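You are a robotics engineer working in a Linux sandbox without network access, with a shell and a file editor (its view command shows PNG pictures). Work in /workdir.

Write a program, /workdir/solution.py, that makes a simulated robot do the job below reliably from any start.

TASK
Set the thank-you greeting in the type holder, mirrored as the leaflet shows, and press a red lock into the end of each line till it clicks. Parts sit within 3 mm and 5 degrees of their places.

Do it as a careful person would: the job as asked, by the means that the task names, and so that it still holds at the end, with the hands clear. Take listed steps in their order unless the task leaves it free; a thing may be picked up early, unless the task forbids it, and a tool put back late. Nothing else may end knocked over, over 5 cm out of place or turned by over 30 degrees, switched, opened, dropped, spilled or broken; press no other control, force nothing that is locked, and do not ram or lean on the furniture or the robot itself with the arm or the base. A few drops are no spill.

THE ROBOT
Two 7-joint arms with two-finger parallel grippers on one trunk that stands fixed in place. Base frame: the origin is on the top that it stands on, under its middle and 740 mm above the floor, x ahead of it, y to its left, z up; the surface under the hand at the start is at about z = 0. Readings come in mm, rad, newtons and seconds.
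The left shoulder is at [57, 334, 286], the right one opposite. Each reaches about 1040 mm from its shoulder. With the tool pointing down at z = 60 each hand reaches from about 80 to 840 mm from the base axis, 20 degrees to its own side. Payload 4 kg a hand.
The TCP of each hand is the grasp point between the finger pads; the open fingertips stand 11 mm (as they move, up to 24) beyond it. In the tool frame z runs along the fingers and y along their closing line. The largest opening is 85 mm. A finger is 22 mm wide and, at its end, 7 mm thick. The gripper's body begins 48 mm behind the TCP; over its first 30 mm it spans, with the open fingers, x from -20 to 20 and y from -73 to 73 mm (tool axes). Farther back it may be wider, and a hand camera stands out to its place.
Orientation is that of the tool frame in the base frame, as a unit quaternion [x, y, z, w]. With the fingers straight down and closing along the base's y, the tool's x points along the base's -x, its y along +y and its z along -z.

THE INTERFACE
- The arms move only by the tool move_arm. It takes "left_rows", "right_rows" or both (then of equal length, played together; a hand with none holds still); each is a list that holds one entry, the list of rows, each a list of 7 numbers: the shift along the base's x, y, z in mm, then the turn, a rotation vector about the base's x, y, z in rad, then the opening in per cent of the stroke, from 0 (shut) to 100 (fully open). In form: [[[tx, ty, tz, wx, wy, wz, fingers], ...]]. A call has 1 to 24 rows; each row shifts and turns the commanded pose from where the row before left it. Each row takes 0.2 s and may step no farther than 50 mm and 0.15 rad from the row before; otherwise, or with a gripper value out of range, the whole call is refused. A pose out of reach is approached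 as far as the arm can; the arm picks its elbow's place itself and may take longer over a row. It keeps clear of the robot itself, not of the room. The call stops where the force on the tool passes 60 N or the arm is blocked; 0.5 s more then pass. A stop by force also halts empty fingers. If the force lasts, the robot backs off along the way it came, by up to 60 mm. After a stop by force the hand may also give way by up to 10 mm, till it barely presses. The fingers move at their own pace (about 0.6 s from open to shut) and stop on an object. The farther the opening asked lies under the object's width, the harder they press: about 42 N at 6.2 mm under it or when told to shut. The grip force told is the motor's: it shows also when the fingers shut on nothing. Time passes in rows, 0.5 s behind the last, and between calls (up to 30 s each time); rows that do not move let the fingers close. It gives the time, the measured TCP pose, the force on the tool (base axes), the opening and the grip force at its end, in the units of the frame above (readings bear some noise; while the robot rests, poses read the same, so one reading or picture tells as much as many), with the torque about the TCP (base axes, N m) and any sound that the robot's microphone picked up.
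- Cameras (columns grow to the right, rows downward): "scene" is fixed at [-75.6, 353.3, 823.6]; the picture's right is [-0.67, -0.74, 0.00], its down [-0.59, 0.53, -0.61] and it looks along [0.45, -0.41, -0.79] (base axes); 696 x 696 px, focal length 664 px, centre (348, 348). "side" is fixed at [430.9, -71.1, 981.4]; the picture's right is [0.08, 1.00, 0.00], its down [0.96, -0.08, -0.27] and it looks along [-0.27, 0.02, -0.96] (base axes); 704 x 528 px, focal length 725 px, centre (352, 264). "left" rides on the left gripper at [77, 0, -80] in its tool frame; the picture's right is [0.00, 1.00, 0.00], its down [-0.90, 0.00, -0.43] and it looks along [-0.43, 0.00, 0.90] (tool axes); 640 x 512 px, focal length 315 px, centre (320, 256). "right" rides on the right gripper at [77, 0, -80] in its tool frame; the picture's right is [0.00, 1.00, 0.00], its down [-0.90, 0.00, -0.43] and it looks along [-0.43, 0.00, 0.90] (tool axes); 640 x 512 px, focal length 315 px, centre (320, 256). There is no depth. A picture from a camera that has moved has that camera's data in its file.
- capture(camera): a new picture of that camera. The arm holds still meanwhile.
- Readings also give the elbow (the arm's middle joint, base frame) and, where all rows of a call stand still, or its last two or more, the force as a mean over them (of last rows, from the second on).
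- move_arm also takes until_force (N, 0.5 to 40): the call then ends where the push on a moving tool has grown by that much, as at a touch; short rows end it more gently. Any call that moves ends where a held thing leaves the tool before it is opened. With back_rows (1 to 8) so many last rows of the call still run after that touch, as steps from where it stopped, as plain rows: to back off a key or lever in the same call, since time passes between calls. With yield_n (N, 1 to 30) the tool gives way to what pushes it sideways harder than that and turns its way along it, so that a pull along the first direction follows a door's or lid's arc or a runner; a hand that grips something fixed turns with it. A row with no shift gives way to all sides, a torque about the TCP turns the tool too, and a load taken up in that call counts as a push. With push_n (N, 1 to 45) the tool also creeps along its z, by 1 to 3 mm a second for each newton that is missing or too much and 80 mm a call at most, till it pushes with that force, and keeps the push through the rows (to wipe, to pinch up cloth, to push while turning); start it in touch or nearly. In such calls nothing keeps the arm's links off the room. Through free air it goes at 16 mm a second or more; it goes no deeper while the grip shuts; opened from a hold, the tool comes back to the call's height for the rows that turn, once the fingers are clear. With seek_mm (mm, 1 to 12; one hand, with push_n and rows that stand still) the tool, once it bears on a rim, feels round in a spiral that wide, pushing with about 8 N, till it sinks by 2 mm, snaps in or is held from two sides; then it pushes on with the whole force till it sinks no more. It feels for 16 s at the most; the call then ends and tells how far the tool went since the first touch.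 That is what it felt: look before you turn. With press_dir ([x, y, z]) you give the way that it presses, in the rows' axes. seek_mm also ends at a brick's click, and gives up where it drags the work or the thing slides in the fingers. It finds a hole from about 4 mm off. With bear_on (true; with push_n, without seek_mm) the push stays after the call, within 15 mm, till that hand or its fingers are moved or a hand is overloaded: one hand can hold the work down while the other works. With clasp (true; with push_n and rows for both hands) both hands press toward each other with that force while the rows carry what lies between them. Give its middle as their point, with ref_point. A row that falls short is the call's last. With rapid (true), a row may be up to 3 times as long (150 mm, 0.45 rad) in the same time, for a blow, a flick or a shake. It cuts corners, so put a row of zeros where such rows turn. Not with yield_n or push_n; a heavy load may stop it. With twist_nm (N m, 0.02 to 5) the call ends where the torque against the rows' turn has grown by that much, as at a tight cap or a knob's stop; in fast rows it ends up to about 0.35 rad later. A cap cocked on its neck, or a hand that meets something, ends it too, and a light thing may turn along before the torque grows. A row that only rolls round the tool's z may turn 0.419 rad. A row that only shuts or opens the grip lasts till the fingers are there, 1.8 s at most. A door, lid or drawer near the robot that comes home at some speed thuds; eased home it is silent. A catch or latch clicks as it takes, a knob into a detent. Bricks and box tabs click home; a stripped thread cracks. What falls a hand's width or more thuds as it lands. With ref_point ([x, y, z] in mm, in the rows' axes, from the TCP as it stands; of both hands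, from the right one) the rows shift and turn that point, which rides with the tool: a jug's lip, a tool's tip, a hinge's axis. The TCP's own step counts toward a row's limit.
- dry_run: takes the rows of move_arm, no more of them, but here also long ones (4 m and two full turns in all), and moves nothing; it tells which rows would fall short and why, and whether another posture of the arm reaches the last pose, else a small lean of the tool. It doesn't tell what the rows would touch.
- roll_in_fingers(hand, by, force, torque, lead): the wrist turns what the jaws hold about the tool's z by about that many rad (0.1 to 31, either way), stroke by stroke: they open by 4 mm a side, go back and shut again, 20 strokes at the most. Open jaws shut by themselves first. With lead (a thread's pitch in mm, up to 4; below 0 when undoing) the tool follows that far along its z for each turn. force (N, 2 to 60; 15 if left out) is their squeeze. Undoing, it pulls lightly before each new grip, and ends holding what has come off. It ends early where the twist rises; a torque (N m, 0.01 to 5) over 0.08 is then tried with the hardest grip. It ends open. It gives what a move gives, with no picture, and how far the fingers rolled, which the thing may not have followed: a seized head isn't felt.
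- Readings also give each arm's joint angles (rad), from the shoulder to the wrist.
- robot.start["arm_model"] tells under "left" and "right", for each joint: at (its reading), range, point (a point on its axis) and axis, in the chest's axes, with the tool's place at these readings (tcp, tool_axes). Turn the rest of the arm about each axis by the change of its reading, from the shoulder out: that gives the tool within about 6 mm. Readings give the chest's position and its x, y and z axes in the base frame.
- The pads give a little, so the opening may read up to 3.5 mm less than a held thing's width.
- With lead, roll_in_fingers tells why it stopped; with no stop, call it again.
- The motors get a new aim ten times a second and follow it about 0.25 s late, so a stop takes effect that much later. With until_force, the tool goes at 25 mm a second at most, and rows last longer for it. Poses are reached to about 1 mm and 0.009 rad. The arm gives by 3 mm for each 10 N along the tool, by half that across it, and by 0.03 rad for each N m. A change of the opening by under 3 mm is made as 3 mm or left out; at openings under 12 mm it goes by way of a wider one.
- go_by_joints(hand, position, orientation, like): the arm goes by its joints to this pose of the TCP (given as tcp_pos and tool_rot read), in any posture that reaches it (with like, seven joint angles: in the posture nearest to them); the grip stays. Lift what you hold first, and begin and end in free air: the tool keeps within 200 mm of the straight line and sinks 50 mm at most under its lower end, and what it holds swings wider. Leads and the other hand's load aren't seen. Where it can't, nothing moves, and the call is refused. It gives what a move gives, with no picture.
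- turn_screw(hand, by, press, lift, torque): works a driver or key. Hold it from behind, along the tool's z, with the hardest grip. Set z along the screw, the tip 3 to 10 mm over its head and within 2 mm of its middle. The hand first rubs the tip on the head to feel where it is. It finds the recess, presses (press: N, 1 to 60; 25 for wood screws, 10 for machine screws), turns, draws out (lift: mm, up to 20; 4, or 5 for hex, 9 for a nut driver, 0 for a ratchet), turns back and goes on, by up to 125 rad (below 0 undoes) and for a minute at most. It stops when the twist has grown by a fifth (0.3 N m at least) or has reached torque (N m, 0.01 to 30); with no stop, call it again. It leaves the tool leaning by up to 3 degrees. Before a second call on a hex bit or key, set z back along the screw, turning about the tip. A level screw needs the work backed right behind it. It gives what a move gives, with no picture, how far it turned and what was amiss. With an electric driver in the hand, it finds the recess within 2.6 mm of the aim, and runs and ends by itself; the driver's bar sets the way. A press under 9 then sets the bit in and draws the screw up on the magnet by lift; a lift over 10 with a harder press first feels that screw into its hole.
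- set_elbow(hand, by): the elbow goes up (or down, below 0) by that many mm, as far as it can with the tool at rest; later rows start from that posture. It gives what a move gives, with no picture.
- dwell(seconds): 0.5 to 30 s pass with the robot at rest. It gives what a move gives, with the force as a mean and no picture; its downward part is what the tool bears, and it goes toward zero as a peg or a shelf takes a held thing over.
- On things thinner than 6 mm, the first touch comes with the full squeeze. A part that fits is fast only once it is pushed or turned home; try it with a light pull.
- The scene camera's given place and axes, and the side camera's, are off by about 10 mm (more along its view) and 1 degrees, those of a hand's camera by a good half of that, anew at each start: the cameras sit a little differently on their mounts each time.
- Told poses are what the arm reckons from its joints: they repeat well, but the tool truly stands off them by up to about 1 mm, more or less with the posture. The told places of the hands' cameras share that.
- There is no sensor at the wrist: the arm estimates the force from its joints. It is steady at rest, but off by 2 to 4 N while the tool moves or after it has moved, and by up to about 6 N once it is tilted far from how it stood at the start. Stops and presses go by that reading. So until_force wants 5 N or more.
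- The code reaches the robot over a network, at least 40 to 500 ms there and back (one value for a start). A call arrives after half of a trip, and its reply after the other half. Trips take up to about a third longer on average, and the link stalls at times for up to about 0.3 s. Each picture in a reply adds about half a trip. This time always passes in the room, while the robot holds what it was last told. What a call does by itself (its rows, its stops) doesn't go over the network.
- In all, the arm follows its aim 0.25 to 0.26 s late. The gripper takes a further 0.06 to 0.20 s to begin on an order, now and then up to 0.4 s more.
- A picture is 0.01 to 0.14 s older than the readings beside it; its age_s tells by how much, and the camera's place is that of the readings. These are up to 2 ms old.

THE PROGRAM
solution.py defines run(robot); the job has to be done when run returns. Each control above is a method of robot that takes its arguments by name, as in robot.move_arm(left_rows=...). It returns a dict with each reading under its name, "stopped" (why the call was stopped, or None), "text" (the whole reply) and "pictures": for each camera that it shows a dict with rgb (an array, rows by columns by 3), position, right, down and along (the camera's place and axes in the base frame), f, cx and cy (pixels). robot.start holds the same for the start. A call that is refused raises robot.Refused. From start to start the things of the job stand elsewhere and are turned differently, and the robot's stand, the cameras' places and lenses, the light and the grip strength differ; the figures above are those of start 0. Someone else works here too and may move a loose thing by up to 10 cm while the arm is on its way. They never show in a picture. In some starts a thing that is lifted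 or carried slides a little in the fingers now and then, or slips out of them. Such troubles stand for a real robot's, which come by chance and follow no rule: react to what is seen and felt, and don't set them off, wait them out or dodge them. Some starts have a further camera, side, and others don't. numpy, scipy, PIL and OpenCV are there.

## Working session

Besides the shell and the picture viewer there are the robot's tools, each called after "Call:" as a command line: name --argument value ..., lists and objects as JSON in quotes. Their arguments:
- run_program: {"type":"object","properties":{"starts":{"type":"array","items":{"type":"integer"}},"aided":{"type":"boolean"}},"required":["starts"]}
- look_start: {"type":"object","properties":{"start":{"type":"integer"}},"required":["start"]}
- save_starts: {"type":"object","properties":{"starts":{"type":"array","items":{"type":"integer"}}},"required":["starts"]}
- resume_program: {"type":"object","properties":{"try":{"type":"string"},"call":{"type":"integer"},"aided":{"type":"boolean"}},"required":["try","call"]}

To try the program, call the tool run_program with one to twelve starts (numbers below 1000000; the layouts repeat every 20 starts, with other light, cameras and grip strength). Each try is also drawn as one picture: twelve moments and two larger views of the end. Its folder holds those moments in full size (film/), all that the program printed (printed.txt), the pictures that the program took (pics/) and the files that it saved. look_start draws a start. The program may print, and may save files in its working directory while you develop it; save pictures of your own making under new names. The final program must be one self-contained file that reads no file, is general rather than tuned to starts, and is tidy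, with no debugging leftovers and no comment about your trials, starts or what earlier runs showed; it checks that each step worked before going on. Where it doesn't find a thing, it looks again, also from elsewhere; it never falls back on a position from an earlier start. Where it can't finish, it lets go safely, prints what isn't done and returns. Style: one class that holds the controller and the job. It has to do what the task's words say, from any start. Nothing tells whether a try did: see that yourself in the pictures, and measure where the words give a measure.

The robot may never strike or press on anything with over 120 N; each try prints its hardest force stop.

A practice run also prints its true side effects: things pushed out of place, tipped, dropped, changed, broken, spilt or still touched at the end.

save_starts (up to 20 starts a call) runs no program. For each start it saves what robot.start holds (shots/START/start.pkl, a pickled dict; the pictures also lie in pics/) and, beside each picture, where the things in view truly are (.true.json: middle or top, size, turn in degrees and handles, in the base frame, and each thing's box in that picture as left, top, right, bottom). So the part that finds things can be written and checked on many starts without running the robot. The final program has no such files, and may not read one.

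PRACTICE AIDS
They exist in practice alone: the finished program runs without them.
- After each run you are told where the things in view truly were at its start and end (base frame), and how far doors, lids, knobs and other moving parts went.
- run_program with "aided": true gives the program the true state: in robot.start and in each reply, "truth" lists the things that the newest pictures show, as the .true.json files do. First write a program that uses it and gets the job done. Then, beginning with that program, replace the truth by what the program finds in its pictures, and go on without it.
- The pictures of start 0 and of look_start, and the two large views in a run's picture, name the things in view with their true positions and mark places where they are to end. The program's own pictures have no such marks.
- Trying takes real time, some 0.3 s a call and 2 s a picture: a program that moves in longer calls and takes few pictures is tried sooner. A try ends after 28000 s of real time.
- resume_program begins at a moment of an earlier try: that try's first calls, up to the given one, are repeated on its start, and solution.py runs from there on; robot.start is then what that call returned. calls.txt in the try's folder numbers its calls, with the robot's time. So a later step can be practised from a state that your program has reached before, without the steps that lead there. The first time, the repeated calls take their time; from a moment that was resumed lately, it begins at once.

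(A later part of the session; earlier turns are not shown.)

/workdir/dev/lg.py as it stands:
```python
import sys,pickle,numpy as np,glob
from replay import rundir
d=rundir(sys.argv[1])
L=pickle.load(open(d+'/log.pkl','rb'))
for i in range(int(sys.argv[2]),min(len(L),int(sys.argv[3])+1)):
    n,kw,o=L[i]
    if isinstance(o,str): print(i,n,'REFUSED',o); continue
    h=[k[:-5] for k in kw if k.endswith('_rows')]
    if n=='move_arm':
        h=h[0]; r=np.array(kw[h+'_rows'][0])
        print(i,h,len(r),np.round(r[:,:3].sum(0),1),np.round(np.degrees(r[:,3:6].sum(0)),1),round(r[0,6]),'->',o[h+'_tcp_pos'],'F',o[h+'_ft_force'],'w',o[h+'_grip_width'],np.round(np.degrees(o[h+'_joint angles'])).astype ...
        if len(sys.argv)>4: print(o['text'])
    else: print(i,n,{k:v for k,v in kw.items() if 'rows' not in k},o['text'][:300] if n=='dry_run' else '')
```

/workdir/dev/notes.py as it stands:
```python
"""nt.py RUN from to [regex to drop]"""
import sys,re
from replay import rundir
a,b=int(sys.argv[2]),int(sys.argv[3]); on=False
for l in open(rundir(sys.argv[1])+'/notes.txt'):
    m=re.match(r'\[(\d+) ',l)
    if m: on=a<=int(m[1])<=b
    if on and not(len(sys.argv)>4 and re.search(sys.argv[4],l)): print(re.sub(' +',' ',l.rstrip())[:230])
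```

Call:
run_program --starts '[26,27,28,29,30,31,32]'

```text
start 26: the program ran to its end; ended at 756 s after 446 calls; force stops 0; side effects: none; picture: runs/020_start26/film.png
truly, at the start (base frame, mm): type holder middle [250.0, -65.0, 7.0], turned -10.0 degrees; letter t block middle [235.0, 222.0, 18.0], turned -90.0 degrees; letter h block middle [239.0, -308.0, 18.0], turned -53.0 degrees; letter a block middle [294.0, -275.0, 18.0], turned 133.0 degrees; letter n block middle [240.0, 110.0, 18.0], turned 178.0 degrees; letter k block middle [287.0, 222.0, 18.0], turned -90.0 degrees; heart type block middle [287.0, 98.0, 18.0], turned -90.0 degrees; letter y block middle [255.0, -357.0, 18.0], turned 6.0 degrees; letter o block middle [287.0, 160.0, 18.0], turned -90.0 degrees; letter u block middle [235.0, 160.0, 18.0], turned -90.0 degrees; heart type block middle [241.0, -212.0, 18.0], turned 59.0 degrees; wavy border stamp middle [189.0, -278.0, 18.0], turned -84.0 degrees; line lock middle [188.0, 206.0, 13.0], turned -103.0 degrees; line lock middle [183.0, 160.0, 16.0], turned -90.0 degrees; line lock middle [183.0, 98.0, 16.0], turned -90.0 degrees; type holder leaflet middle [506.0, -188.0, 133.0], turned -92.0 degrees
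truly, at the end (base frame, mm): type holder middle [250.0, -65.0, 7.0], turned -10.0 degrees; letter t block middle [317.0, -35.0, 18.0], turned -10.0 degrees; letter h block middle [292.0, -31.0, 18.0], turned -10.0 degrees; letter a block middle [265.0, -26.0, 18.0], turned -10.0 degrees; letter n block middle [239.0, -21.0, 18.0], turned 170.0 degrees; letter k block middle [213.0, -17.0, 18.0], turned -10.0 degrees; heart type block middle [206.0, -57.0, 18.0], turned -11.0 degrees; letter y block middle [284.0, -71.0, 18.0], turned -10.0 degrees; letter o block middle [257.0, -66.0, 18.0], turned 170.0 degrees; letter u block middle [231.0, -62.0, 18.0], turned -10.0 degrees; heart type block middle [309.0, -76.0, 18.0], turned -10.0 degrees; wavy border stamp middle [250.0, -106.0, 18.0], turned -10.0 degrees; line lock middle [179.0, -94.0, 16.0], turned -10.0 degrees; line lock middle [186.0, -53.0, 16.0], turned 170.0 degrees; line lock middle [193.0, -13.0, 16.0], turned -10.0 degrees
[176] Trying again: the Y slipped out of the fingers.
[266] Trying again: the border slipped out of the fingers.
[446] The greeting is set and locked.
cpu 36 s, sim 756 s, calls 447

start 27: the program ran to its end; ended at 913 s after 420 calls; force stops 0; side effects: none; picture: runs/020_start27/film.png
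truly, at the start (base frame, mm): type holder middle [228.0, -93.0, 7.0], turned 173.0 degrees; letter t block middle [254.0, 199.0, 18.0], turned -156.0 degrees; letter h block middle [234.0, -349.0, 18.0], turned 65.0 degrees; letter a block middle [278.0, -390.0, 18.0], turned -96.0 degrees; letter n block middle [243.0, 55.0, 18.0], turned -92.0 degrees; letter k block middle [300.0, 177.0, 18.0], turned -92.0 degrees; heart type block middle [303.0, 72.0, 18.0], turned 2.0 degrees; letter y block middle [301.0, -279.0, 18.0], turned -2.0 degrees; letter o block middle [297.0, 115.0, 18.0], turned -92.0 degrees; letter u block middle [245.0, 117.0, 18.0], turned -92.0 degrees; heart type block middle [284.0, -328.0, 18.0], turned -96.0 degrees; wavy border stamp middle [181.0, -317.0, 18.0], turned -96.0 degrees; line lock middle [194.0, 203.0, 13.0], turned -138.0 degrees; line lock middle [193.0, 119.0, 16.0], turned -92.0 degrees; line lock middle [191.0, 57.0, 16.0], turned -92.0 degrees; type holder leaflet middle [499.0, -195.0, 133.0], turned -90.0 degrees
truly, at the end (base frame, mm): type holder middle [228.0, -93.0, 7.0], turned 173.0 degrees; letter t block middle [163.0, -127.0, 18.0], turned 173.0 degrees; letter h block middle [188.0, -130.0, 18.0], turned -7.0 degrees; letter a block middle [215.0, -133.0, 18.0], turned 173.0 degrees; letter n block middle [242.0, -136.0, 18.0], turned 173.0 degrees; letter k block middle [267.0, -139.0, 18.0], turned 173.0 degrees; heart type block middle [273.0, -99.0, 18.0], turned 172.0 degrees; letter y block middle [194.0, -89.0, 18.0], turned 173.0 degrees; letter o block middle [221.0, -92.0, 18.0], turned 173.0 degrees; letter u block middle [248.0, -96.0, 18.0], turned 173.0 degrees; heart type block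 middle [168.0, -86.0, 18.0], turned 173.0 degrees; wavy border stamp middle [180.0, -229.0, 22.0], turned -87.0 degrees; line lock middle [194.0, 203.0, 13.0], turned -139.0 degrees; line lock middle [193.0, 119.0, 16.0], turned -92.0 degrees; line lock middle [191.0, 57.0, 16.0], turned -92.0 degrees
[256] Trying again: the fingers missed the border.
[302] Trying again: the fingers missed the border.
[316] Trying again: the border slipped out of the fingers.
[417] Giving up: no border is to be seen.
[420] Not done: border, lock, lock, lock.
cpu 131 s, sim 913 s, calls 421

start 28: the program ran to its end; ended at 760 s after 411 calls; force stops 0; side effects: none; picture: runs/020_start28/film.png
truly, at the start (base frame, mm): type holder middle [313.0, -10.0, 7.0], turned 177.0 degrees; letter t block middle [285.0, 272.0, 18.0], turned -90.0 degrees; letter h block middle [283.0, -269.0, 18.0], turned 94.0 degrees; letter a block middle [328.0, -295.0, 18.0], turned -96.0 degrees; letter n block middle [390.0, 95.0, 12.0], turned -36.0 degrees; letter k block middle [346.0, 281.0, 18.0], turned -52.0 degrees; heart type block middle [337.0, 148.0, 18.0], turned -90.0 degrees; letter y block middle [332.0, -151.0, 18.0], turned 154.0 degrees; letter o block middle [337.0, 210.0, 18.0], turned -90.0 degrees; letter u block middle [285.0, 210.0, 18.0], turned -90.0 degrees; heart type block middle [337.0, -214.0, 18.0], turned 160.0 degrees; wavy border stamp middle [231.0, -223.0, 18.0], turned -96.0 degrees; line lock middle [233.0, 272.0, 16.0], turned -90.0 degrees; line lock middle [233.0, 210.0, 16.0], turned -90.0 degrees; line lock middle [233.0, 130.0, 13.0], turned -19.0 degrees; type holder leaflet middle [543.0, -46.0, 133.0], turned -93.0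 degrees
truly, at the end (base frame, mm): type holder middle [312.0, -10.0, 7.0], turned 177.0 degrees; letter t block middle [250.0, -48.0, 18.0], turned 177.0 degrees; letter h block middle [275.0, -49.0, 18.0], turned 177.0 degrees; letter a block middle [302.0, -51.0, 18.0], turned 177.0 degrees; letter n block middle [329.0, -53.0, 18.0], turned -3.0 degrees; letter k block middle [354.0, -54.0, 18.0], turned 177.0 degrees; heart type block middle [357.0, -12.0, 18.0], turned 177.0 degrees; letter y block middle [278.0, -8.0, 18.0], turned 177.0 degrees; letter o block middle [305.0, -10.0, 18.0], turned 177.0 degrees; letter u block middle [332.0, -12.0, 18.0], turned 177.0 degrees; heart type block middle [252.0, -7.0, 18.0], turned 177.0 degrees; wavy border stamp middle [307.0, 32.0, 18.0], turned 177.0 degrees; line lock middle [377.0, -14.0, 16.0], turned -3.0 degrees; line lock middle [375.0, -55.0, 16.0], turned -3.0 degrees; line lock middle [380.0, 27.0, 16.0], turned -3.0 degrees
[411] The greeting is set and locked.
cpu 31 s, sim 760 s, calls 412

start 29: the program ran to its end; ended at 853 s after 474 calls; force stops 0; side effects: none; picture: runs/020_start29/film.png
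truly, at the start (base frame, mm): type holder middle [182.0, -61.0, 7.0], turned -65.0 degrees; letter t block middle [235.0, 222.0, 18.0], turned -90.0 degrees; letter h block middle [247.0, -204.0, 18.0], turned 93.0 degrees; letter a block middle [298.0, -219.0, 18.0], turned 89.0 degrees; letter n block middle [235.0, 98.0, 18.0], turned -90.0 degrees; letter k block middle [287.0, 222.0, 18.0], turned -90.0 degrees; heart type block middle [299.0, 95.0, 18.0], turned 120.0 degrees; letter y block middle [257.0, -277.0, 18.0], turned 61.0 degrees; letter o block middle [291.0, 147.0, 18.0], turned 54.0 degrees; letter u block middle [235.0, 160.0, 18.0], turned -90.0 degrees; heart type block middle [231.0, -349.0, 18.0], turned 52.0 degrees; wavy border stamp middle [183.0, -280.0, 18.0], turned -90.0 degrees; line lock middle [191.0, 241.0, 13.0], turned 127.0 degrees; line lock middle [190.0, 185.0, 13.0], turned -179.0 degrees; line lock middle [173.0, 102.0, 13.0], turned 180.0 degrees; type holder leaflet middle [509.0, -157.0, 133.0], turned -89.0 degrees
truly, at the end (base frame, mm): type holder middle [182.0, -61.0, 7.0], turned -65.0 degrees; letter t block middle [245.0, -99.0, 18.0], turned -65.0 degrees; letter h block middle [234.0, -76.0, 18.0], turned 115.0 degrees; letter a block middle [223.0, -51.0, 18.0], turned -65.0 degrees; letter n block middle [212.0, -27.0, 18.0], turned -65.0 degrees; letter k block middle [201.0, -4.0, 18.0], turned -65.0 degrees; heart type block middle [163.0, -21.0, 18.0], turned -65.0 degrees; letter y block middle [197.0, -93.0, 18.0], turned -65.0 degrees; letter o block middle [186.0, -68.0, 18.0], turned -65.0 degrees; letter u block middle [174.0, -43.0, 18.0], turned -65.0 degrees; heart type block middle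 [208.0, -116.0, 18.0], turned -65.0 degrees; wavy border stamp middle [148.0, -85.0, 18.0], turned -65.0 degrees; line lock middle [155.0, -2.0, 16.0], turned -65.0 degrees; line lock middle [118.0, -19.0, 16.0], turned -65.0 degrees; line lock middle [192.0, 15.0, 16.0], turned -66.0 degrees
[46] Trying again: the T is not where it was.
[255] Trying again: the border slipped out of the fingers.
[474] The greeting is set and locked.
cpu 36 s, sim 853 s, calls 475

start 30: the program ran to its end; ended at 901 s after 496 calls; force stops 0; side effects: none; picture: runs/020_start30/film.png
truly, at the start (base frame, mm): type holder middle [271.0, -50.0, 7.0], turned -94.0 degrees; letter t block middle [287.0, 238.0, 18.0], turned -11.0 degrees; letter h block middle [287.0, -265.0, 18.0], turned -92.0 degrees; letter a block middle [337.0, -329.0, 18.0], turned -92.0 degrees; letter n block middle [230.0, 108.0, 18.0], turned 89.0 degrees; letter k block middle [337.0, 222.0, 18.0], turned -90.0 degrees; heart type block middle [279.0, 109.0, 18.0], turned 129.0 degrees; letter y block middle [291.0, -190.0, 18.0], turned 55.0 degrees; letter o block middle [232.0, 162.0, 18.0], turned 24.0 degrees; letter u block middle [349.0, 103.0, 18.0], turned 114.0 degrees; heart type block middle [337.0, -240.0, 18.0], turned 37.0 degrees; wavy border stamp middle [235.0, -263.0, 18.0], turned -92.0 degrees; line lock middle [218.0, 208.0, 13.0], turned -4.0 degrees; line lock middle [136.0, 89.0, 7.0], turned 174.0 degrees; line lock middle [315.0, 74.0, 13.0], turned -108.0 degrees; type holder leaflet middle [562.0, -99.0, 133.0], turned -95.0 degrees
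truly, at the end (base frame, mm): type holder middle [271.0, -49.0, 7.0], turned -94.0 degrees; letter t block middle [309.0, -113.0, 18.0], turned -94.0 degrees; letter h block middle [310.0, -88.0, 18.0], turned -94.0 degrees; letter a block middle [312.0, -60.0, 18.0], turned -94.0 degrees; letter n block middle [314.0, -33.0, 18.0], turned 86.0 degrees; letter k block middle [315.0, -8.0, 18.0], turned -94.0 degrees; heart type block middle [274.0, -5.0, 18.0], turned -94.0 degrees; letter y block middle [269.0, -84.0, 18.0], turned -94.0 degrees; letter o block middle [271.0, -57.0, 18.0], turned 86.0 degrees; letter u block middle [272.0, -30.0, 18.0], turned -94.0 degrees; heart type block middle [267.0, -110.0, 18.0], turned -94.0 degrees; wavy border stamp middle [230.0, -55.0, 18.0], turned -94.0 degrees; line lock middle [234.0, 18.0, 16.0], turned -94.0 degrees; line lock middle [275.0, 16.0, 16.0], turned -94.0 degrees; line lock middle [316.0, 13.0, 16.0], turned -94.0 degrees
[249] Trying again: the fingers missed the border.
[496] The greeting is set and locked.
cpu 47 s, sim 901 s, calls 497

start 31: the program ran to its end; ended at 805 s after 490 calls; force stops 0; side effects: none; picture: runs/020_start31/film.png
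truly, at the start (base frame, mm): type holder middle [248.0, 1.0, 7.0], turned -159.0 degrees; letter t block middle [235.0, 272.0, 18.0], turned -90.0 degrees; letter h block middle [234.0, -158.0, 18.0], turned 146.0 degrees; letter a block middle [278.0, -287.0, 18.0], turned -93.0 degrees; letter n block middle [235.0, 148.0, 18.0], turned -90.0 degrees; letter k block middle [287.0, 272.0, 18.0], turned -90.0 degrees; heart type block middle [287.0, 148.0, 18.0], turned -90.0 degrees; letter y block middle [233.0, -245.0, 18.0], turned -113.0 degrees; letter o block middle [287.0, 210.0, 18.0], turned -90.0 degrees; letter u block middle [214.0, 226.0, 18.0], turned 54.0 degrees; heart type block middle [281.0, -225.0, 18.0], turned -93.0 degrees; wavy border stamp middle [177.0, -220.0, 18.0], turned -93.0 degrees; line lock middle [183.0, 272.0, 16.0], turned -90.0 degrees; line lock middle [171.0, 182.0, 13.0], turned 4.0 degrees; line lock middle [191.0, 130.0, 13.0], turned 140.0 degrees; type holder leaflet middle [499.0, -95.0, 133.0], turned -100.0 degrees
truly, at the end (base frame, mm): type holder middle [248.0, 1.0, 7.0], turned -159.0 degrees; letter t block middle [206.0, -59.0, 18.0], turned -159.0 degrees; letter h block middle [230.0, -50.0, 18.0], turned -159.0 degrees; letter a block middle [255.0, -40.0, 18.0], turned -159.0 degrees; letter n block middle [281.0, -31.0, 18.0], turned -159.0 degrees; letter k block middle [304.0, -22.0, 18.0], turned -159.0 degrees; heart type block middle [192.0, -20.0, 18.0], turned -159.0 degrees; letter y block middle [216.0, -12.0, 18.0], turned -159.0 degrees; letter o block middle [242.0, -2.0, 18.0], turned -159.0 degrees; letter u block middle [267.0, 8.0, 18.0], turned -159.0 degrees; heart type block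 middle [290.0, 17.0, 18.0], turned -159.0 degrees; wavy border stamp middle [227.0, 36.0, 18.0], turned -159.0 degrees; line lock middle [324.0, -14.0, 16.0], turned 21.0 degrees; line lock middle [309.0, 24.0, 16.0], turned -159.0 degrees; line lock middle [294.0, 63.0, 16.0], turned -159.0 degrees
[490] The greeting is set and locked.
cpu 34 s, sim 805 s, calls 491

start 32: the program ran to its end; ended at 796 s after 484 calls; force stops 0; side effects: none; picture: runs/020_start32/film.png
truly, at the start (base frame, mm): type holder middle [217.0, -42.0, 7.0], turned 1.0 degrees; letter t block middle [247.0, 238.0, 18.0], turned -95.0 degrees; letter h block middle [259.0, -273.0, 18.0], turned 4.0 degrees; letter a block middle [285.0, -328.0, 18.0], turned -83.0 degrees; letter n block middle [237.0, 115.0, 18.0], turned -95.0 degrees; letter k block middle [299.0, 234.0, 18.0], turned -95.0 degrees; heart type block middle [297.0, 96.0, 18.0], turned -48.0 degrees; letter y block middle [271.0, -204.0, 18.0], turned -83.0 degrees; letter o block middle [300.0, 180.0, 18.0], turned -8.0 degrees; letter u block middle [237.0, 195.0, 18.0], turned -7.0 degrees; heart type block middle [221.0, -356.0, 18.0], turned 7.0 degrees; wavy border stamp middle [175.0, -278.0, 18.0], turned -83.0 degrees; line lock middle [182.0, 224.0, 13.0], turned 0.0 degrees; line lock middle [190.0, 181.0, 16.0], turned -95.0 degrees; line lock middle [185.0, 119.0, 16.0], turned -95.0 degrees; type holder leaflet middle [494.0, -92.0, 133.0], turned -99.0 degrees
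truly, at the end (base frame, mm): type holder middle [217.0, -42.0, 7.0], turned 1.0 degrees; letter t block middle [278.0, 0.0, 18.0], turned 1.0 degrees; letter h block middle [252.0, 0.0, 18.0], turned 1.0 degrees; letter a block middle [225.0, 0.0, 18.0], turned 1.0 degrees; letter n block middle [198.0, -1.0, 18.0], turned -179.0 degrees; letter k block middle [173.0, -1.0, 18.0], turned 1.0 degrees; heart type block middle [173.0, -42.0, 18.0], turned 1.0 degrees; letter y block middle [252.0, -42.0, 18.0], turned 1.0 degrees; letter o block middle [225.0, -41.0, 18.0], turned 1.0 degrees; letter u block middle [198.0, -42.0, 18.0], turned 1.0 degrees; heart type block middle [278.0, -42.0, 18.0], turned 1.0 degrees; wavy border stamp middle [226.0, -82.0, 18.0], turned 1.0 degrees; line lock middle [153.0, -83.0, 16.0], turned 1.0 degrees; line lock middle [152.0, -42.0, 16.0], turned -179.0 degrees; line lock middle [152.0, -1.0, 16.0], turned -179.0 degrees
[151] Trying again: the heart is not where it was.
[484] The greeting is set and locked.
cpu 36 s, sim 796 s, calls 485
```

```bash
cd /workdir; python3 dev/notes.py 20.27 245 345 "last" | cut -c1-250; echo; python3 dev/notes.py 20.30 240 270 "last" | cut -c1-250
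```

```text
[246 436s] holder True holder(228.4 -93.2 -0.2 y172.7 t0.1) s0.81 o0.81 l0.00
[246 436s] confirm heart (273.1 -99.0 16.1 y172.6 t0.3)
[246 436s] -> heart(273.5 -99.1 16.0 y172.5 t0.0) s0.82 o0.84 l0.94 heart(269.3 -98.7 23.0 y172.9 t0.0) s0.38 o0.52 l0.91 H [-45.49, 0.13, 16.24, -0.07, -0.05, -0.21]
[246 436s] PLAN border left border (181.6 -317.1 16.3 y-96.1 t0.1) -> slot gripcost 0 cost 24 [0, 65, 17] [0, 31, 121]
[247 438s] fingers 32.0 32.8 [0.8, -0.5, 0.5]
[248 438s] REFUSED go_by_joints it found no way there; nothing moved
[251 445s] SHORT left hand out of reach, approached as far as the arm can: row 8 (row 8: the arm would meet the robot's body; short by 4.0 mm and 0.017 rad)
[252 445s] confirm border (181.6 -317.1 16.3 y-96.1 t0.1)
[252 445s] -> border(181.1 -316.9 16.5 y-96.2 t0.1) s0.93 o0.93 l0.84 H
[253 446s] SHORT left hand out of reach, approached as far as the arm can: row 1 (row 1: the arm would meet the robot's body; short by 12.0 mm and 0.017 rad)
[254 447s] SHORT left hand out of reach, approached as far as the arm can: row 2 (row 2: the arm would meet the robot's body; short by 4.0 mm and 0.0 rad)
[254 447s] lower 32.7 xy [3.1 3.7]
[254 447s] fingers 32.0 32.8 [-0.5, -0.3, 0.0]
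[255 448s] SHORT left hand out of reach, approached as far as the arm can: row 1 (row 1: the arm would meet the robot's body; short by 6.0 mm and 0.017 rad)
[256 448s] survey left
 border(180.8 -316.6 16.5 y-96.2 t0.1) s0.91 o0.93 l0.84
[256 448s] PRINT Trying again: the fingers missed the border.
[258 451s] fingers 85.0 84.7 [1.5, 1.5, -1.7]
[261 458s] holder True holder(228.5 -93.2 -0.3 y172.7 t0.1) s0.79 o0.82 l0.00
[261 458s] fingers 85.0 85.3 [0.1, -0.9, 2.0]
[264 472s] holder True holder(228.3 -93.2 -0.0 y172.7 t0.1) s0.78 o0.82 l0.00
[264 472s] fingers 85.0 85.3 [-1.3, 0.1, -0.7]
[267 481s] holder True holder(228.6 -93.0 -0.0 y172.7 t0.0) s0.79 o0.81 l0.00
[267 481s] survey left
[267 481s] inspect ['T', 'H', 'A', 'heart', 'Y', 'O', 'U', 'heart'] min 9
[267 481s] search N
[267 481s] fingers 85.0 85.3 [-1.0, 0.1, -1.0]
[269 485s] survey left
 border(181.0 -316.8 16.4 y-96.2 t0.0) s0.97 o0.96 l0.79
[269 485s] examine N [ 254. -151. 18.]
[269 485s] fingers 85.0 85.3 [1.1, 0.9, 0.8]
[271 493s] fingers 85.0 85.3 [-1.0, -0.2, -0.4]
[273 499s] fingers 85.0 85.3 [-1.9, -0.9, 0.4]
[275 506s] => None | N(257.8 -138.9 16.9 y82.2 t178.9) s0.32 o0.50 l0.52 up[0, 0, -1] lean1 N(265.5 -139.1 7.9 y169.9 t105.7) s0.38 o0.38 l0.56 up[0, -1, 0] lean16
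[275 506s] survey left
 N(245.6 -137.3 16.2 y172.6 t0.0) s0.76 o0.79 l0.86
 K(271.1 -140.7 16.3 y172.6 t0.0) s0.70 o0.74 l0.87
[275 506s] survey left
 border(180.8 -317.0 16.4 y-96.1 t0.1) s0.87 o0.90 l0.88
 K(270.7 -139.8 16.2 y172.7 t0.0) s0.82 o0.83 l0.91
 N(245.3 -136.4 16.3 y172.9 t0.0) s0.75 o0.76 l0.85
[275 506s] survey left
 K(270.5 -140.8 16.2 y172.4 t0.0) s0.75 o0.81 l0.89
 N(245.1 -137.4 16.2 y172.2 t0.0) s0.76 o0.73 l0.94
[275 506s] CLOSE UP N 3.5
[276 515s] fingers 0 0.0 [-0.2, -0.9, 0.9]
[278 521s] lower -0.6 xy [ 0. -0.3]
[285 528s] fingers 85.0 85.3 [-1.3, 0.6, 0.4]
[287 538s] holder True holder(228.2 -93.2 -0.2 y172.7 t0.0) s0.80 o0.83 l0.00
[287 538s] survey left
 lock(190.8 57.6 15.9 y87.6 t0.0) s0.76 o0.77 l1.00
[287 538s] inspect ['T', 'H', 'A', 'N', 'K', 'heart', 'Y', 'O', 'U', 'heart'] min 9
[287 538s] PLAN border left border (180.8 -317.0 16.4 y-96.1 t0.1) -> slot gripcost 0 cost 42 [0, 66, -163] [0, 31, -59]
[288 542s] fingers 32.0 31.6 [-1.1, -0.5, 1.4]
[290 550s] REFUSED go_by_joints it found no way there; nothing moved
[293 559s] SHORT left hand out of reach, approached as far as the arm can: row 12 (row 12: the arm would meet the robot's body; short by 3.0 mm and 0.052 rad)
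[294 559s] REFUSED go_by_joints it found no way there; nothing moved
[297 561s] SHORT left hand out of reach, approached as far as the arm can: row 1 (row 1: the arm would meet the robot's body; short by 3.0 mm and 0.017 rad)
[298 561s] confirm border (180.8 -317.0 16.4 y-96.1 t0.1)
[298 561s] -> border(180.7 -317.1 16.4 y-96.2 t0.0) s0.95 o0.94 l0.84 H
[299 562s] SHORT left hand out of reach, approached as far as the arm can: row 1 (row 1: the arm would meet the robot's body; short by 14.0 mm and 0.052 rad)
[300 563s] SHORT left hand out of reach, approached as far as the arm can: row 1 (row 1: the arm would meet the robot's body; short by 4.0 mm and 0.0 rad)
[300 563s] lower 39.1 xy [1.5 5.5]
[300 563s] fingers 32.0 31.6 [-0.8, -0.5, 1.1]
[301 564s] SHORT left hand out of reach, approached as far as the arm can: row 1 (row 1: the arm would meet the robot's body; short by 6.0 mm and 0.052 rad)
[302 564s] survey left
 border(180.7 -317.1 16.4 y-96.2 t0.0) s0.95 o0.94 l0.84
[302 564s] PRINT Trying again: the fingers missed the border.
[304 568s] fingers 85.0 84.4 [1.7, 1.3, 0.6]
[307 583s] holder True holder(228.4 -93.0 -0.1 y172.7 t0.0) s0.81 o0.83 l0.00
[307 583s] survey left
 lock(190.8 58.0 15.9 y-92.4 t0.0) s0.75 o0.77 l1.00
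[307 583s] inspect ['T', 'H', 'A', 'N', 'K', 'heart', 'Y', 'O', 'U', 'heart'] min 9
[307 583s] PLAN border left border (180.7 -317.1 16.4 y-96.2 t0.0) -> slot gripcost 36 cost 61 [-6, 42, 23] [-14, 43, 139]
[308 586s] fingers 32.0 31.9 [-2.2, -0.9, 0.8]
[311 593s] confirm border (180.7 -317.1 16.4 y-96.2 t0.0)
[311 593s] -> border(180.8 -317.1 16.5 y-96.2 t0.1) s0.95 o0.94 l0.79 H
[313 596s] lower -0.8 xy [0.4 0.9]
[314 597s] fingers 0 26.1 [-2.2, -0.6, 1.2]
[316 601s] STOP stopped (left hand): the held thing left the tool; the commanded pose is now the measured one
[316 601s] PRINT Trying again: the border slipped out of the fingers.
[318 604s] fingers 85.0 84.7 [-0.2, -0.5, -0.5]
[320 608s] holder True holder(228.6 -93.2 -0.2 y172.7 t0.0) s0.81 o0.83 l0.00
[320 608s] survey left
 lock(191.2 57.7 15.9 y87.3 t0.0) s0.75 o0.77 l1.00
[320 608s] search border
[320 608s] fingers 85.0 84.7 [-1.0, -0.1, 1.8]
[323 621s] survey left
[323 621s] examine border [ 182. -258. 18.]
[323 621s] fingers 85.0 84.7 [-1.2, 0.5, -2.1]
[325 626s] fingers 85.0 84.7 [-0.9, 0.4, -0.3]
[327 631s] fingers 85.0 84.7 [0.6, 0.1, 0.6]
[329 638s] => None | border(181.2 -221.3 23.1 y-86.4 t90.5) s0.32 o0.76 l0.70 up[0, 1, 0] lean3 border(178.4 -221.1 18.6 y-84.5 t177.8) s0.34 o0.44 l0.70 up[0, 0, -1] lean2
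[329 638s] survey left
[329 638s] survey left
[329 638s] survey left
[329 638s] examine border [ 177. -185. 18.]
[329 638s] fingers 85.0 84.7 [-0.6, -1.6, 0.3]
[331 654s] fingers 85.0 84.7 [-0.9, -0.3, 0.8]
[333 661s] fingers 85.0 84.7 [-0.6, 1.3, 0.4]
[335 668s] => None | border(181.4 -236.5 20.7 y94.9 t168.3) s0.22 o0.43 l0.63 up[0, 0, -1] lean12 border(180.8 -236.8 20.6 y96.2 t105.9) s0.19 o0.30 l0.68 up[0, 1, 0] lean16
[335 668s] survey left
[335 668s] survey left
[335 668s] survey left
[335 668s] fingers 85.0 84.7 [-0.6, 0.9, 0.4]
[338 684s] survey left
[338 684s] examine border [ 181. -258. 18.]
[338 684s] fingers 85.0 84.7 [-2.1, -0.2, 0.9]
[340 694s] fingers 85.0 84.7 [-1.3, 0.7, 1.1]
[342 696s] fingers 85.0 84.7 [-1.3, -0.2, 0.4]
[344 702s] => None | border(180.9 -221.1 22.5 y93.6 t90.6) s0.36 o0.73 l0.70 up[0, -1, 0] lean3 border(180.0 -222.6 21.0 y95.2 t172.3) s0.23 o0.48 l0.70 up[0, 0, -1] lean8
[344 702s] survey left
[344 702s] survey left
[344 702s] survey left
[344 702s] examine border [ 177. -184. 18.]
[344 702s] fingers 85.0 84.7 [-1.5, -0.6, -0.5]

[240 440s] fingers 32.0 32.8 [-0.5, 1.0, 0.5]
[243 450s] confirm border (236.3 -261.7 16.4 y-92.2 t0.1)
[243 450s] -> border(234.7 -262.1 16.6 y-92.3 t0.1) s0.93 o0.92 l0.81 H
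[245 454s] lower -0.9 xy [0.6 0.4]
[246 455s] fingers 0 0.0 [-0.4, 2.1, 0.3]
[247 456s] fingers 32.0 32.0 [-0.5, 2.1, 0.4]
[249 457s] survey left
 border(303.3 -254.6 16.7 y-89.6 t0.1) s0.89 o0.92 l0.88
[249 457s] PRINT Trying again: the fingers missed the border.
[251 461s] fingers 85.0 85.2 [0.7, 1.7, -1.0]
[253 468s] holder True holder(271.0 -49.6 0.0 y-93.7 t0.2) s0.80 o0.80 l0.00
[253 468s] survey left
 lock(315.2 74.2 12.9 y-92.9 t90.0) s0.88 o0.84 l1.00
[253 468s] inspect ['T', 'H', 'A', 'N', 'K', 'heart', 'Y', 'O', 'U', 'heart'] min 9
[253 468s] PLAN border left border (303.3 -254.6 16.7 y-89.6 t0.1) -> slot gripcost 0 cost 16 [0, 61, 22] [0, 31, 27]
[254 472s] fingers 32.0 31.6 [0.3, 0.5, -0.5]
[256 478s] confirm border (303.3 -254.6 16.7 y-89.6 t0.1)
[256 478s] -> border(303.1 -254.6 16.6 y-89.6 t0.1) s0.93 o0.93 l0.84 H
[258 482s] lower 0.1 xy [ 0.2 -0.1]
[259 483s] fingers 0 26.0 [-0.3, 1.1, 0.9]
[262 487s] held 1 border(229.4 -52.3 53.5 y-93.4 t0.3) s0.92 o0.91 l0.73 change [0.15, 0.29, -0.17, 0.04, -0.0, -0.06]
[262 487s] holder True holder(270.8 -49.6 -0.3 y-93.7 t0.2) s0.92 o0.90 l0.00
[264 490s] lower -0.6 xy [0.2 0.6]
[268 495s] lower 0.9 xy [-0.1 0.6] touch
[270 498s] fingers 30.0 30.0 [-1.5, 1.7, 1.3]
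```

View /workdir/runs/020_start27/film.png

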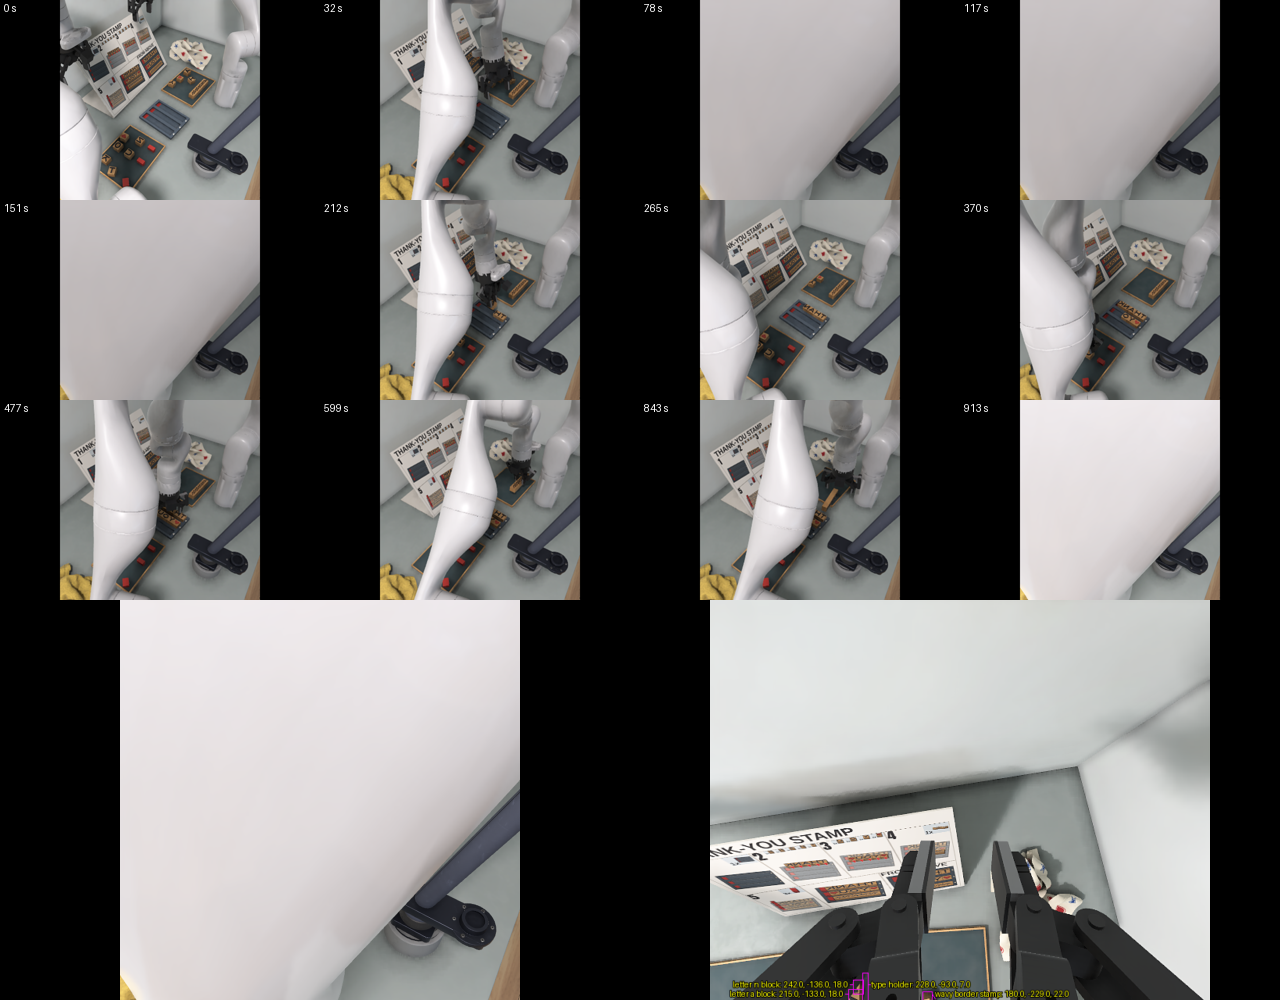

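```bash
cd /workdir; python3 dev/vw.py 20.27 3 252 323 325 327 329 340; python3 dev/notes.py 20.27 100 250 "last|fingers" | grep -A1 "confirm [NK] " | cut -c1-220; python3 dev/lg.py 20.27 244 256 | cut -c1-300; cat dev/exreg.py
```

```text
[111 239s] confirm N (242.8 55.6 16.3 y-92.1 t0.0)
[111 239s] -> N(242.9 55.2 16.2 y-92.2 t0.0) s0.90 o0.88 l0.89 H
--
[127 258s] confirm N (241.3 -136.6 16.2 y172.6 t0.2)
[127 258s] -> N(241.7 -136.2 16.2 y172.7 t0.0) s0.75 o0.80 l0.90 N(244.8 -137.2 23.3 y172.6 t0.1) s0.54 o0.57 l0.75 H [-18.72, 41.25, 16.21, -0.03, 0.01, -0.08]
--
[131 264s] confirm K (299.7 177.5 16.3 y-92.6 t0.0)
[131 264s] -> K(300.0 177.2 16.3 y-92.4 t0.0) s0.91 o0.90 l0.87 H
--
[145 281s] confirm K (266.8 -140.0 16.3 y172.7 t0.4)
[145 281s] -> K(267.0 -139.5 16.3 y172.5 t0.0) s0.79 o0.84 l0.91 K(270.4 -140.3 23.2 y171.6 t0.0) s0.36 o0.46 l0.76 H [-44.04, 41.2, 16.27, -0.01, 0.02, -0.31]
244 left 1 [0. 0. 0.] [0. 0. 0.] 35 -> [273.0, -98.9, 43.0] F [0.4, 0.0, 0.5] w 29.9 [63, 42, -2, 100, 6, 37, 118] [192.1, 82.1, 600.1] 
245 left 2 [-0.  -0.2 37.7] [0. 0. 0.] 35 -> [273.3, -99.0, 81.6] F [0.7, -0.6, 0.5] w 29.9 [63, 38, -3, 99, 6, 43, 118] [184.0, 104.1, 618.0] 
246 capture {'camera': 'left'} 
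247 left 1 [0. 0. 0.] [0. 0. 0.] 38 -> [273.2, -99.2, 81.2] F [0.8, -0.5, 0.5] w 32.8 [63, 38, -3, 99, 6, 43, 118] [184.1, 102.7, 617.8] 
248 go_by_joints REFUSED it found no way there; nothing moved
249 left 8 [-11.8 -83.1  -0.4] [-1.1  0.5 31. ] 38 -> [260.8, -183.0, 79.5] F [-1.6, 0.7, 1.2] w 32.8 [73, 45, 6, 83, -3, 52, 90] [154.0, 46.0, 582.1] 
250 left 8 [-31.1 -73.1   0.8] [-0.8  0.8 30.8] 38 -> [229.7, -256.1, 80.7] F [0.3, -0.3, 0.2] w 32.8 [80, 52, 13, 67, -10, 61, 59] [122.9, 1.9, 540.9] 
251 left 8 [-48.2 -61.   -1.5] [ 0.   0.9 29.7] 38 -> [184.4, -313.3, 79.2] F [-0.4, -0.5, 0.0] w 32.8 [86, 60, 20, 52, -18, 70, 27] [87.9, -33.0, 496.1] 
252 capture {'camera': 'left'} 
253 left 1 [ -3.3  -3.7 -10.8] [0.1 0.2 1.1] 38 -> [184.2, -313.3, 79.5] F [-0.4, -0.6, 0.1] w 32.8 [86, 60, 20, 53, -18, 70, 27] [87.8, -33.1, 496.9] 
254 left 9 [ -3.1  -3.7 -37.1] [0.2 0.2 1.1] 38 -> [184.2, -313.3, 75.1] F [-0.5, -0.3, 0.0] w 32.8 [86, 60, 19, 53, -18, 70, 27] [88.8, -33.9, 495.2] 
255 left 1 [-3.1 -3.7  4.3] [0.2 0.2 1.1] 38 -> [184.3, -313.4, 75.4] F [-0.5, -0.4, 0.0] w 32.8 [86, 60, 19, 53, -18, 70, 27] [88.8, -33.9, 495.2] 
256 capture {'camera': 'left'} 
"""Replays the examinations of earlier runs offline."""
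from vw import *
for name in sys.argv[1:]:
    R=Run(name); lines=R.notes.split('\n'); holder=None; filled=0; boards=[]
    for j,l in enumerate(lines):
        m=re.search(r'holder\((\S+) (\S+) \S+ y(\S+)',l) or re.search(r'calibrated .*\((\S+) (\S+) \S+ y(\S+)',l)
        if m: holder=[float(x) for x in m.groups()]
        m=re.search(r'board\((\S+) (\S+) \S+ y(\S+)',l)
        if m: boards.append(Record(kind='board',pose=level(float(m[1]),float(m[2]),0,float(m[3]))))
        m=re.search(r"inspect (\[.*\])",l)
        if m: filled=len(eval(m[1]))
        m=re.match(r'\[(\d+) .*examine (\w+) \[(.*)\]',l)
        if m:
            i0=int(m[1]); kind=m[2]; point=np.array(m[3].split(),float)
            end=next((x for x in lines[j:] if '=>' in x and x[0]=='['),None)
            if not end: continue
            i1=int(end[1:].split()[0])
            t=setter((holder[0],holder[1],0,holder[2]),max(filled,11 if kind=='lock' else 0)); t.boards=boards[:2]
            views=[R.view(c) for c in R.caps if i0<c<=i1]
            t0=time.time(); p=t.identify(views,kind,point)
            tr=''
            for c in range(i1,0,-1):
                T=R.L[c][2].get('truth') if isinstance(R.L[c][2],dict) else None
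                if T:
                    T=T['things'] if isinstance(T,dict) else T; q=min(T,key=lambda q:np.linalg.norm(q['centre']-point)); tr='%s %s t%s %s'%(q['name'],q['centre'],q.get('tilt'),q.get('foot_top_z')); break
            print(name,i0,kind,point,'NEW',F(p) if p else None,'OLD',end.split('=>')[1].split('|')[0].strip(),tr,'%.0fs'%(time.time()-t0),flush=True)
```

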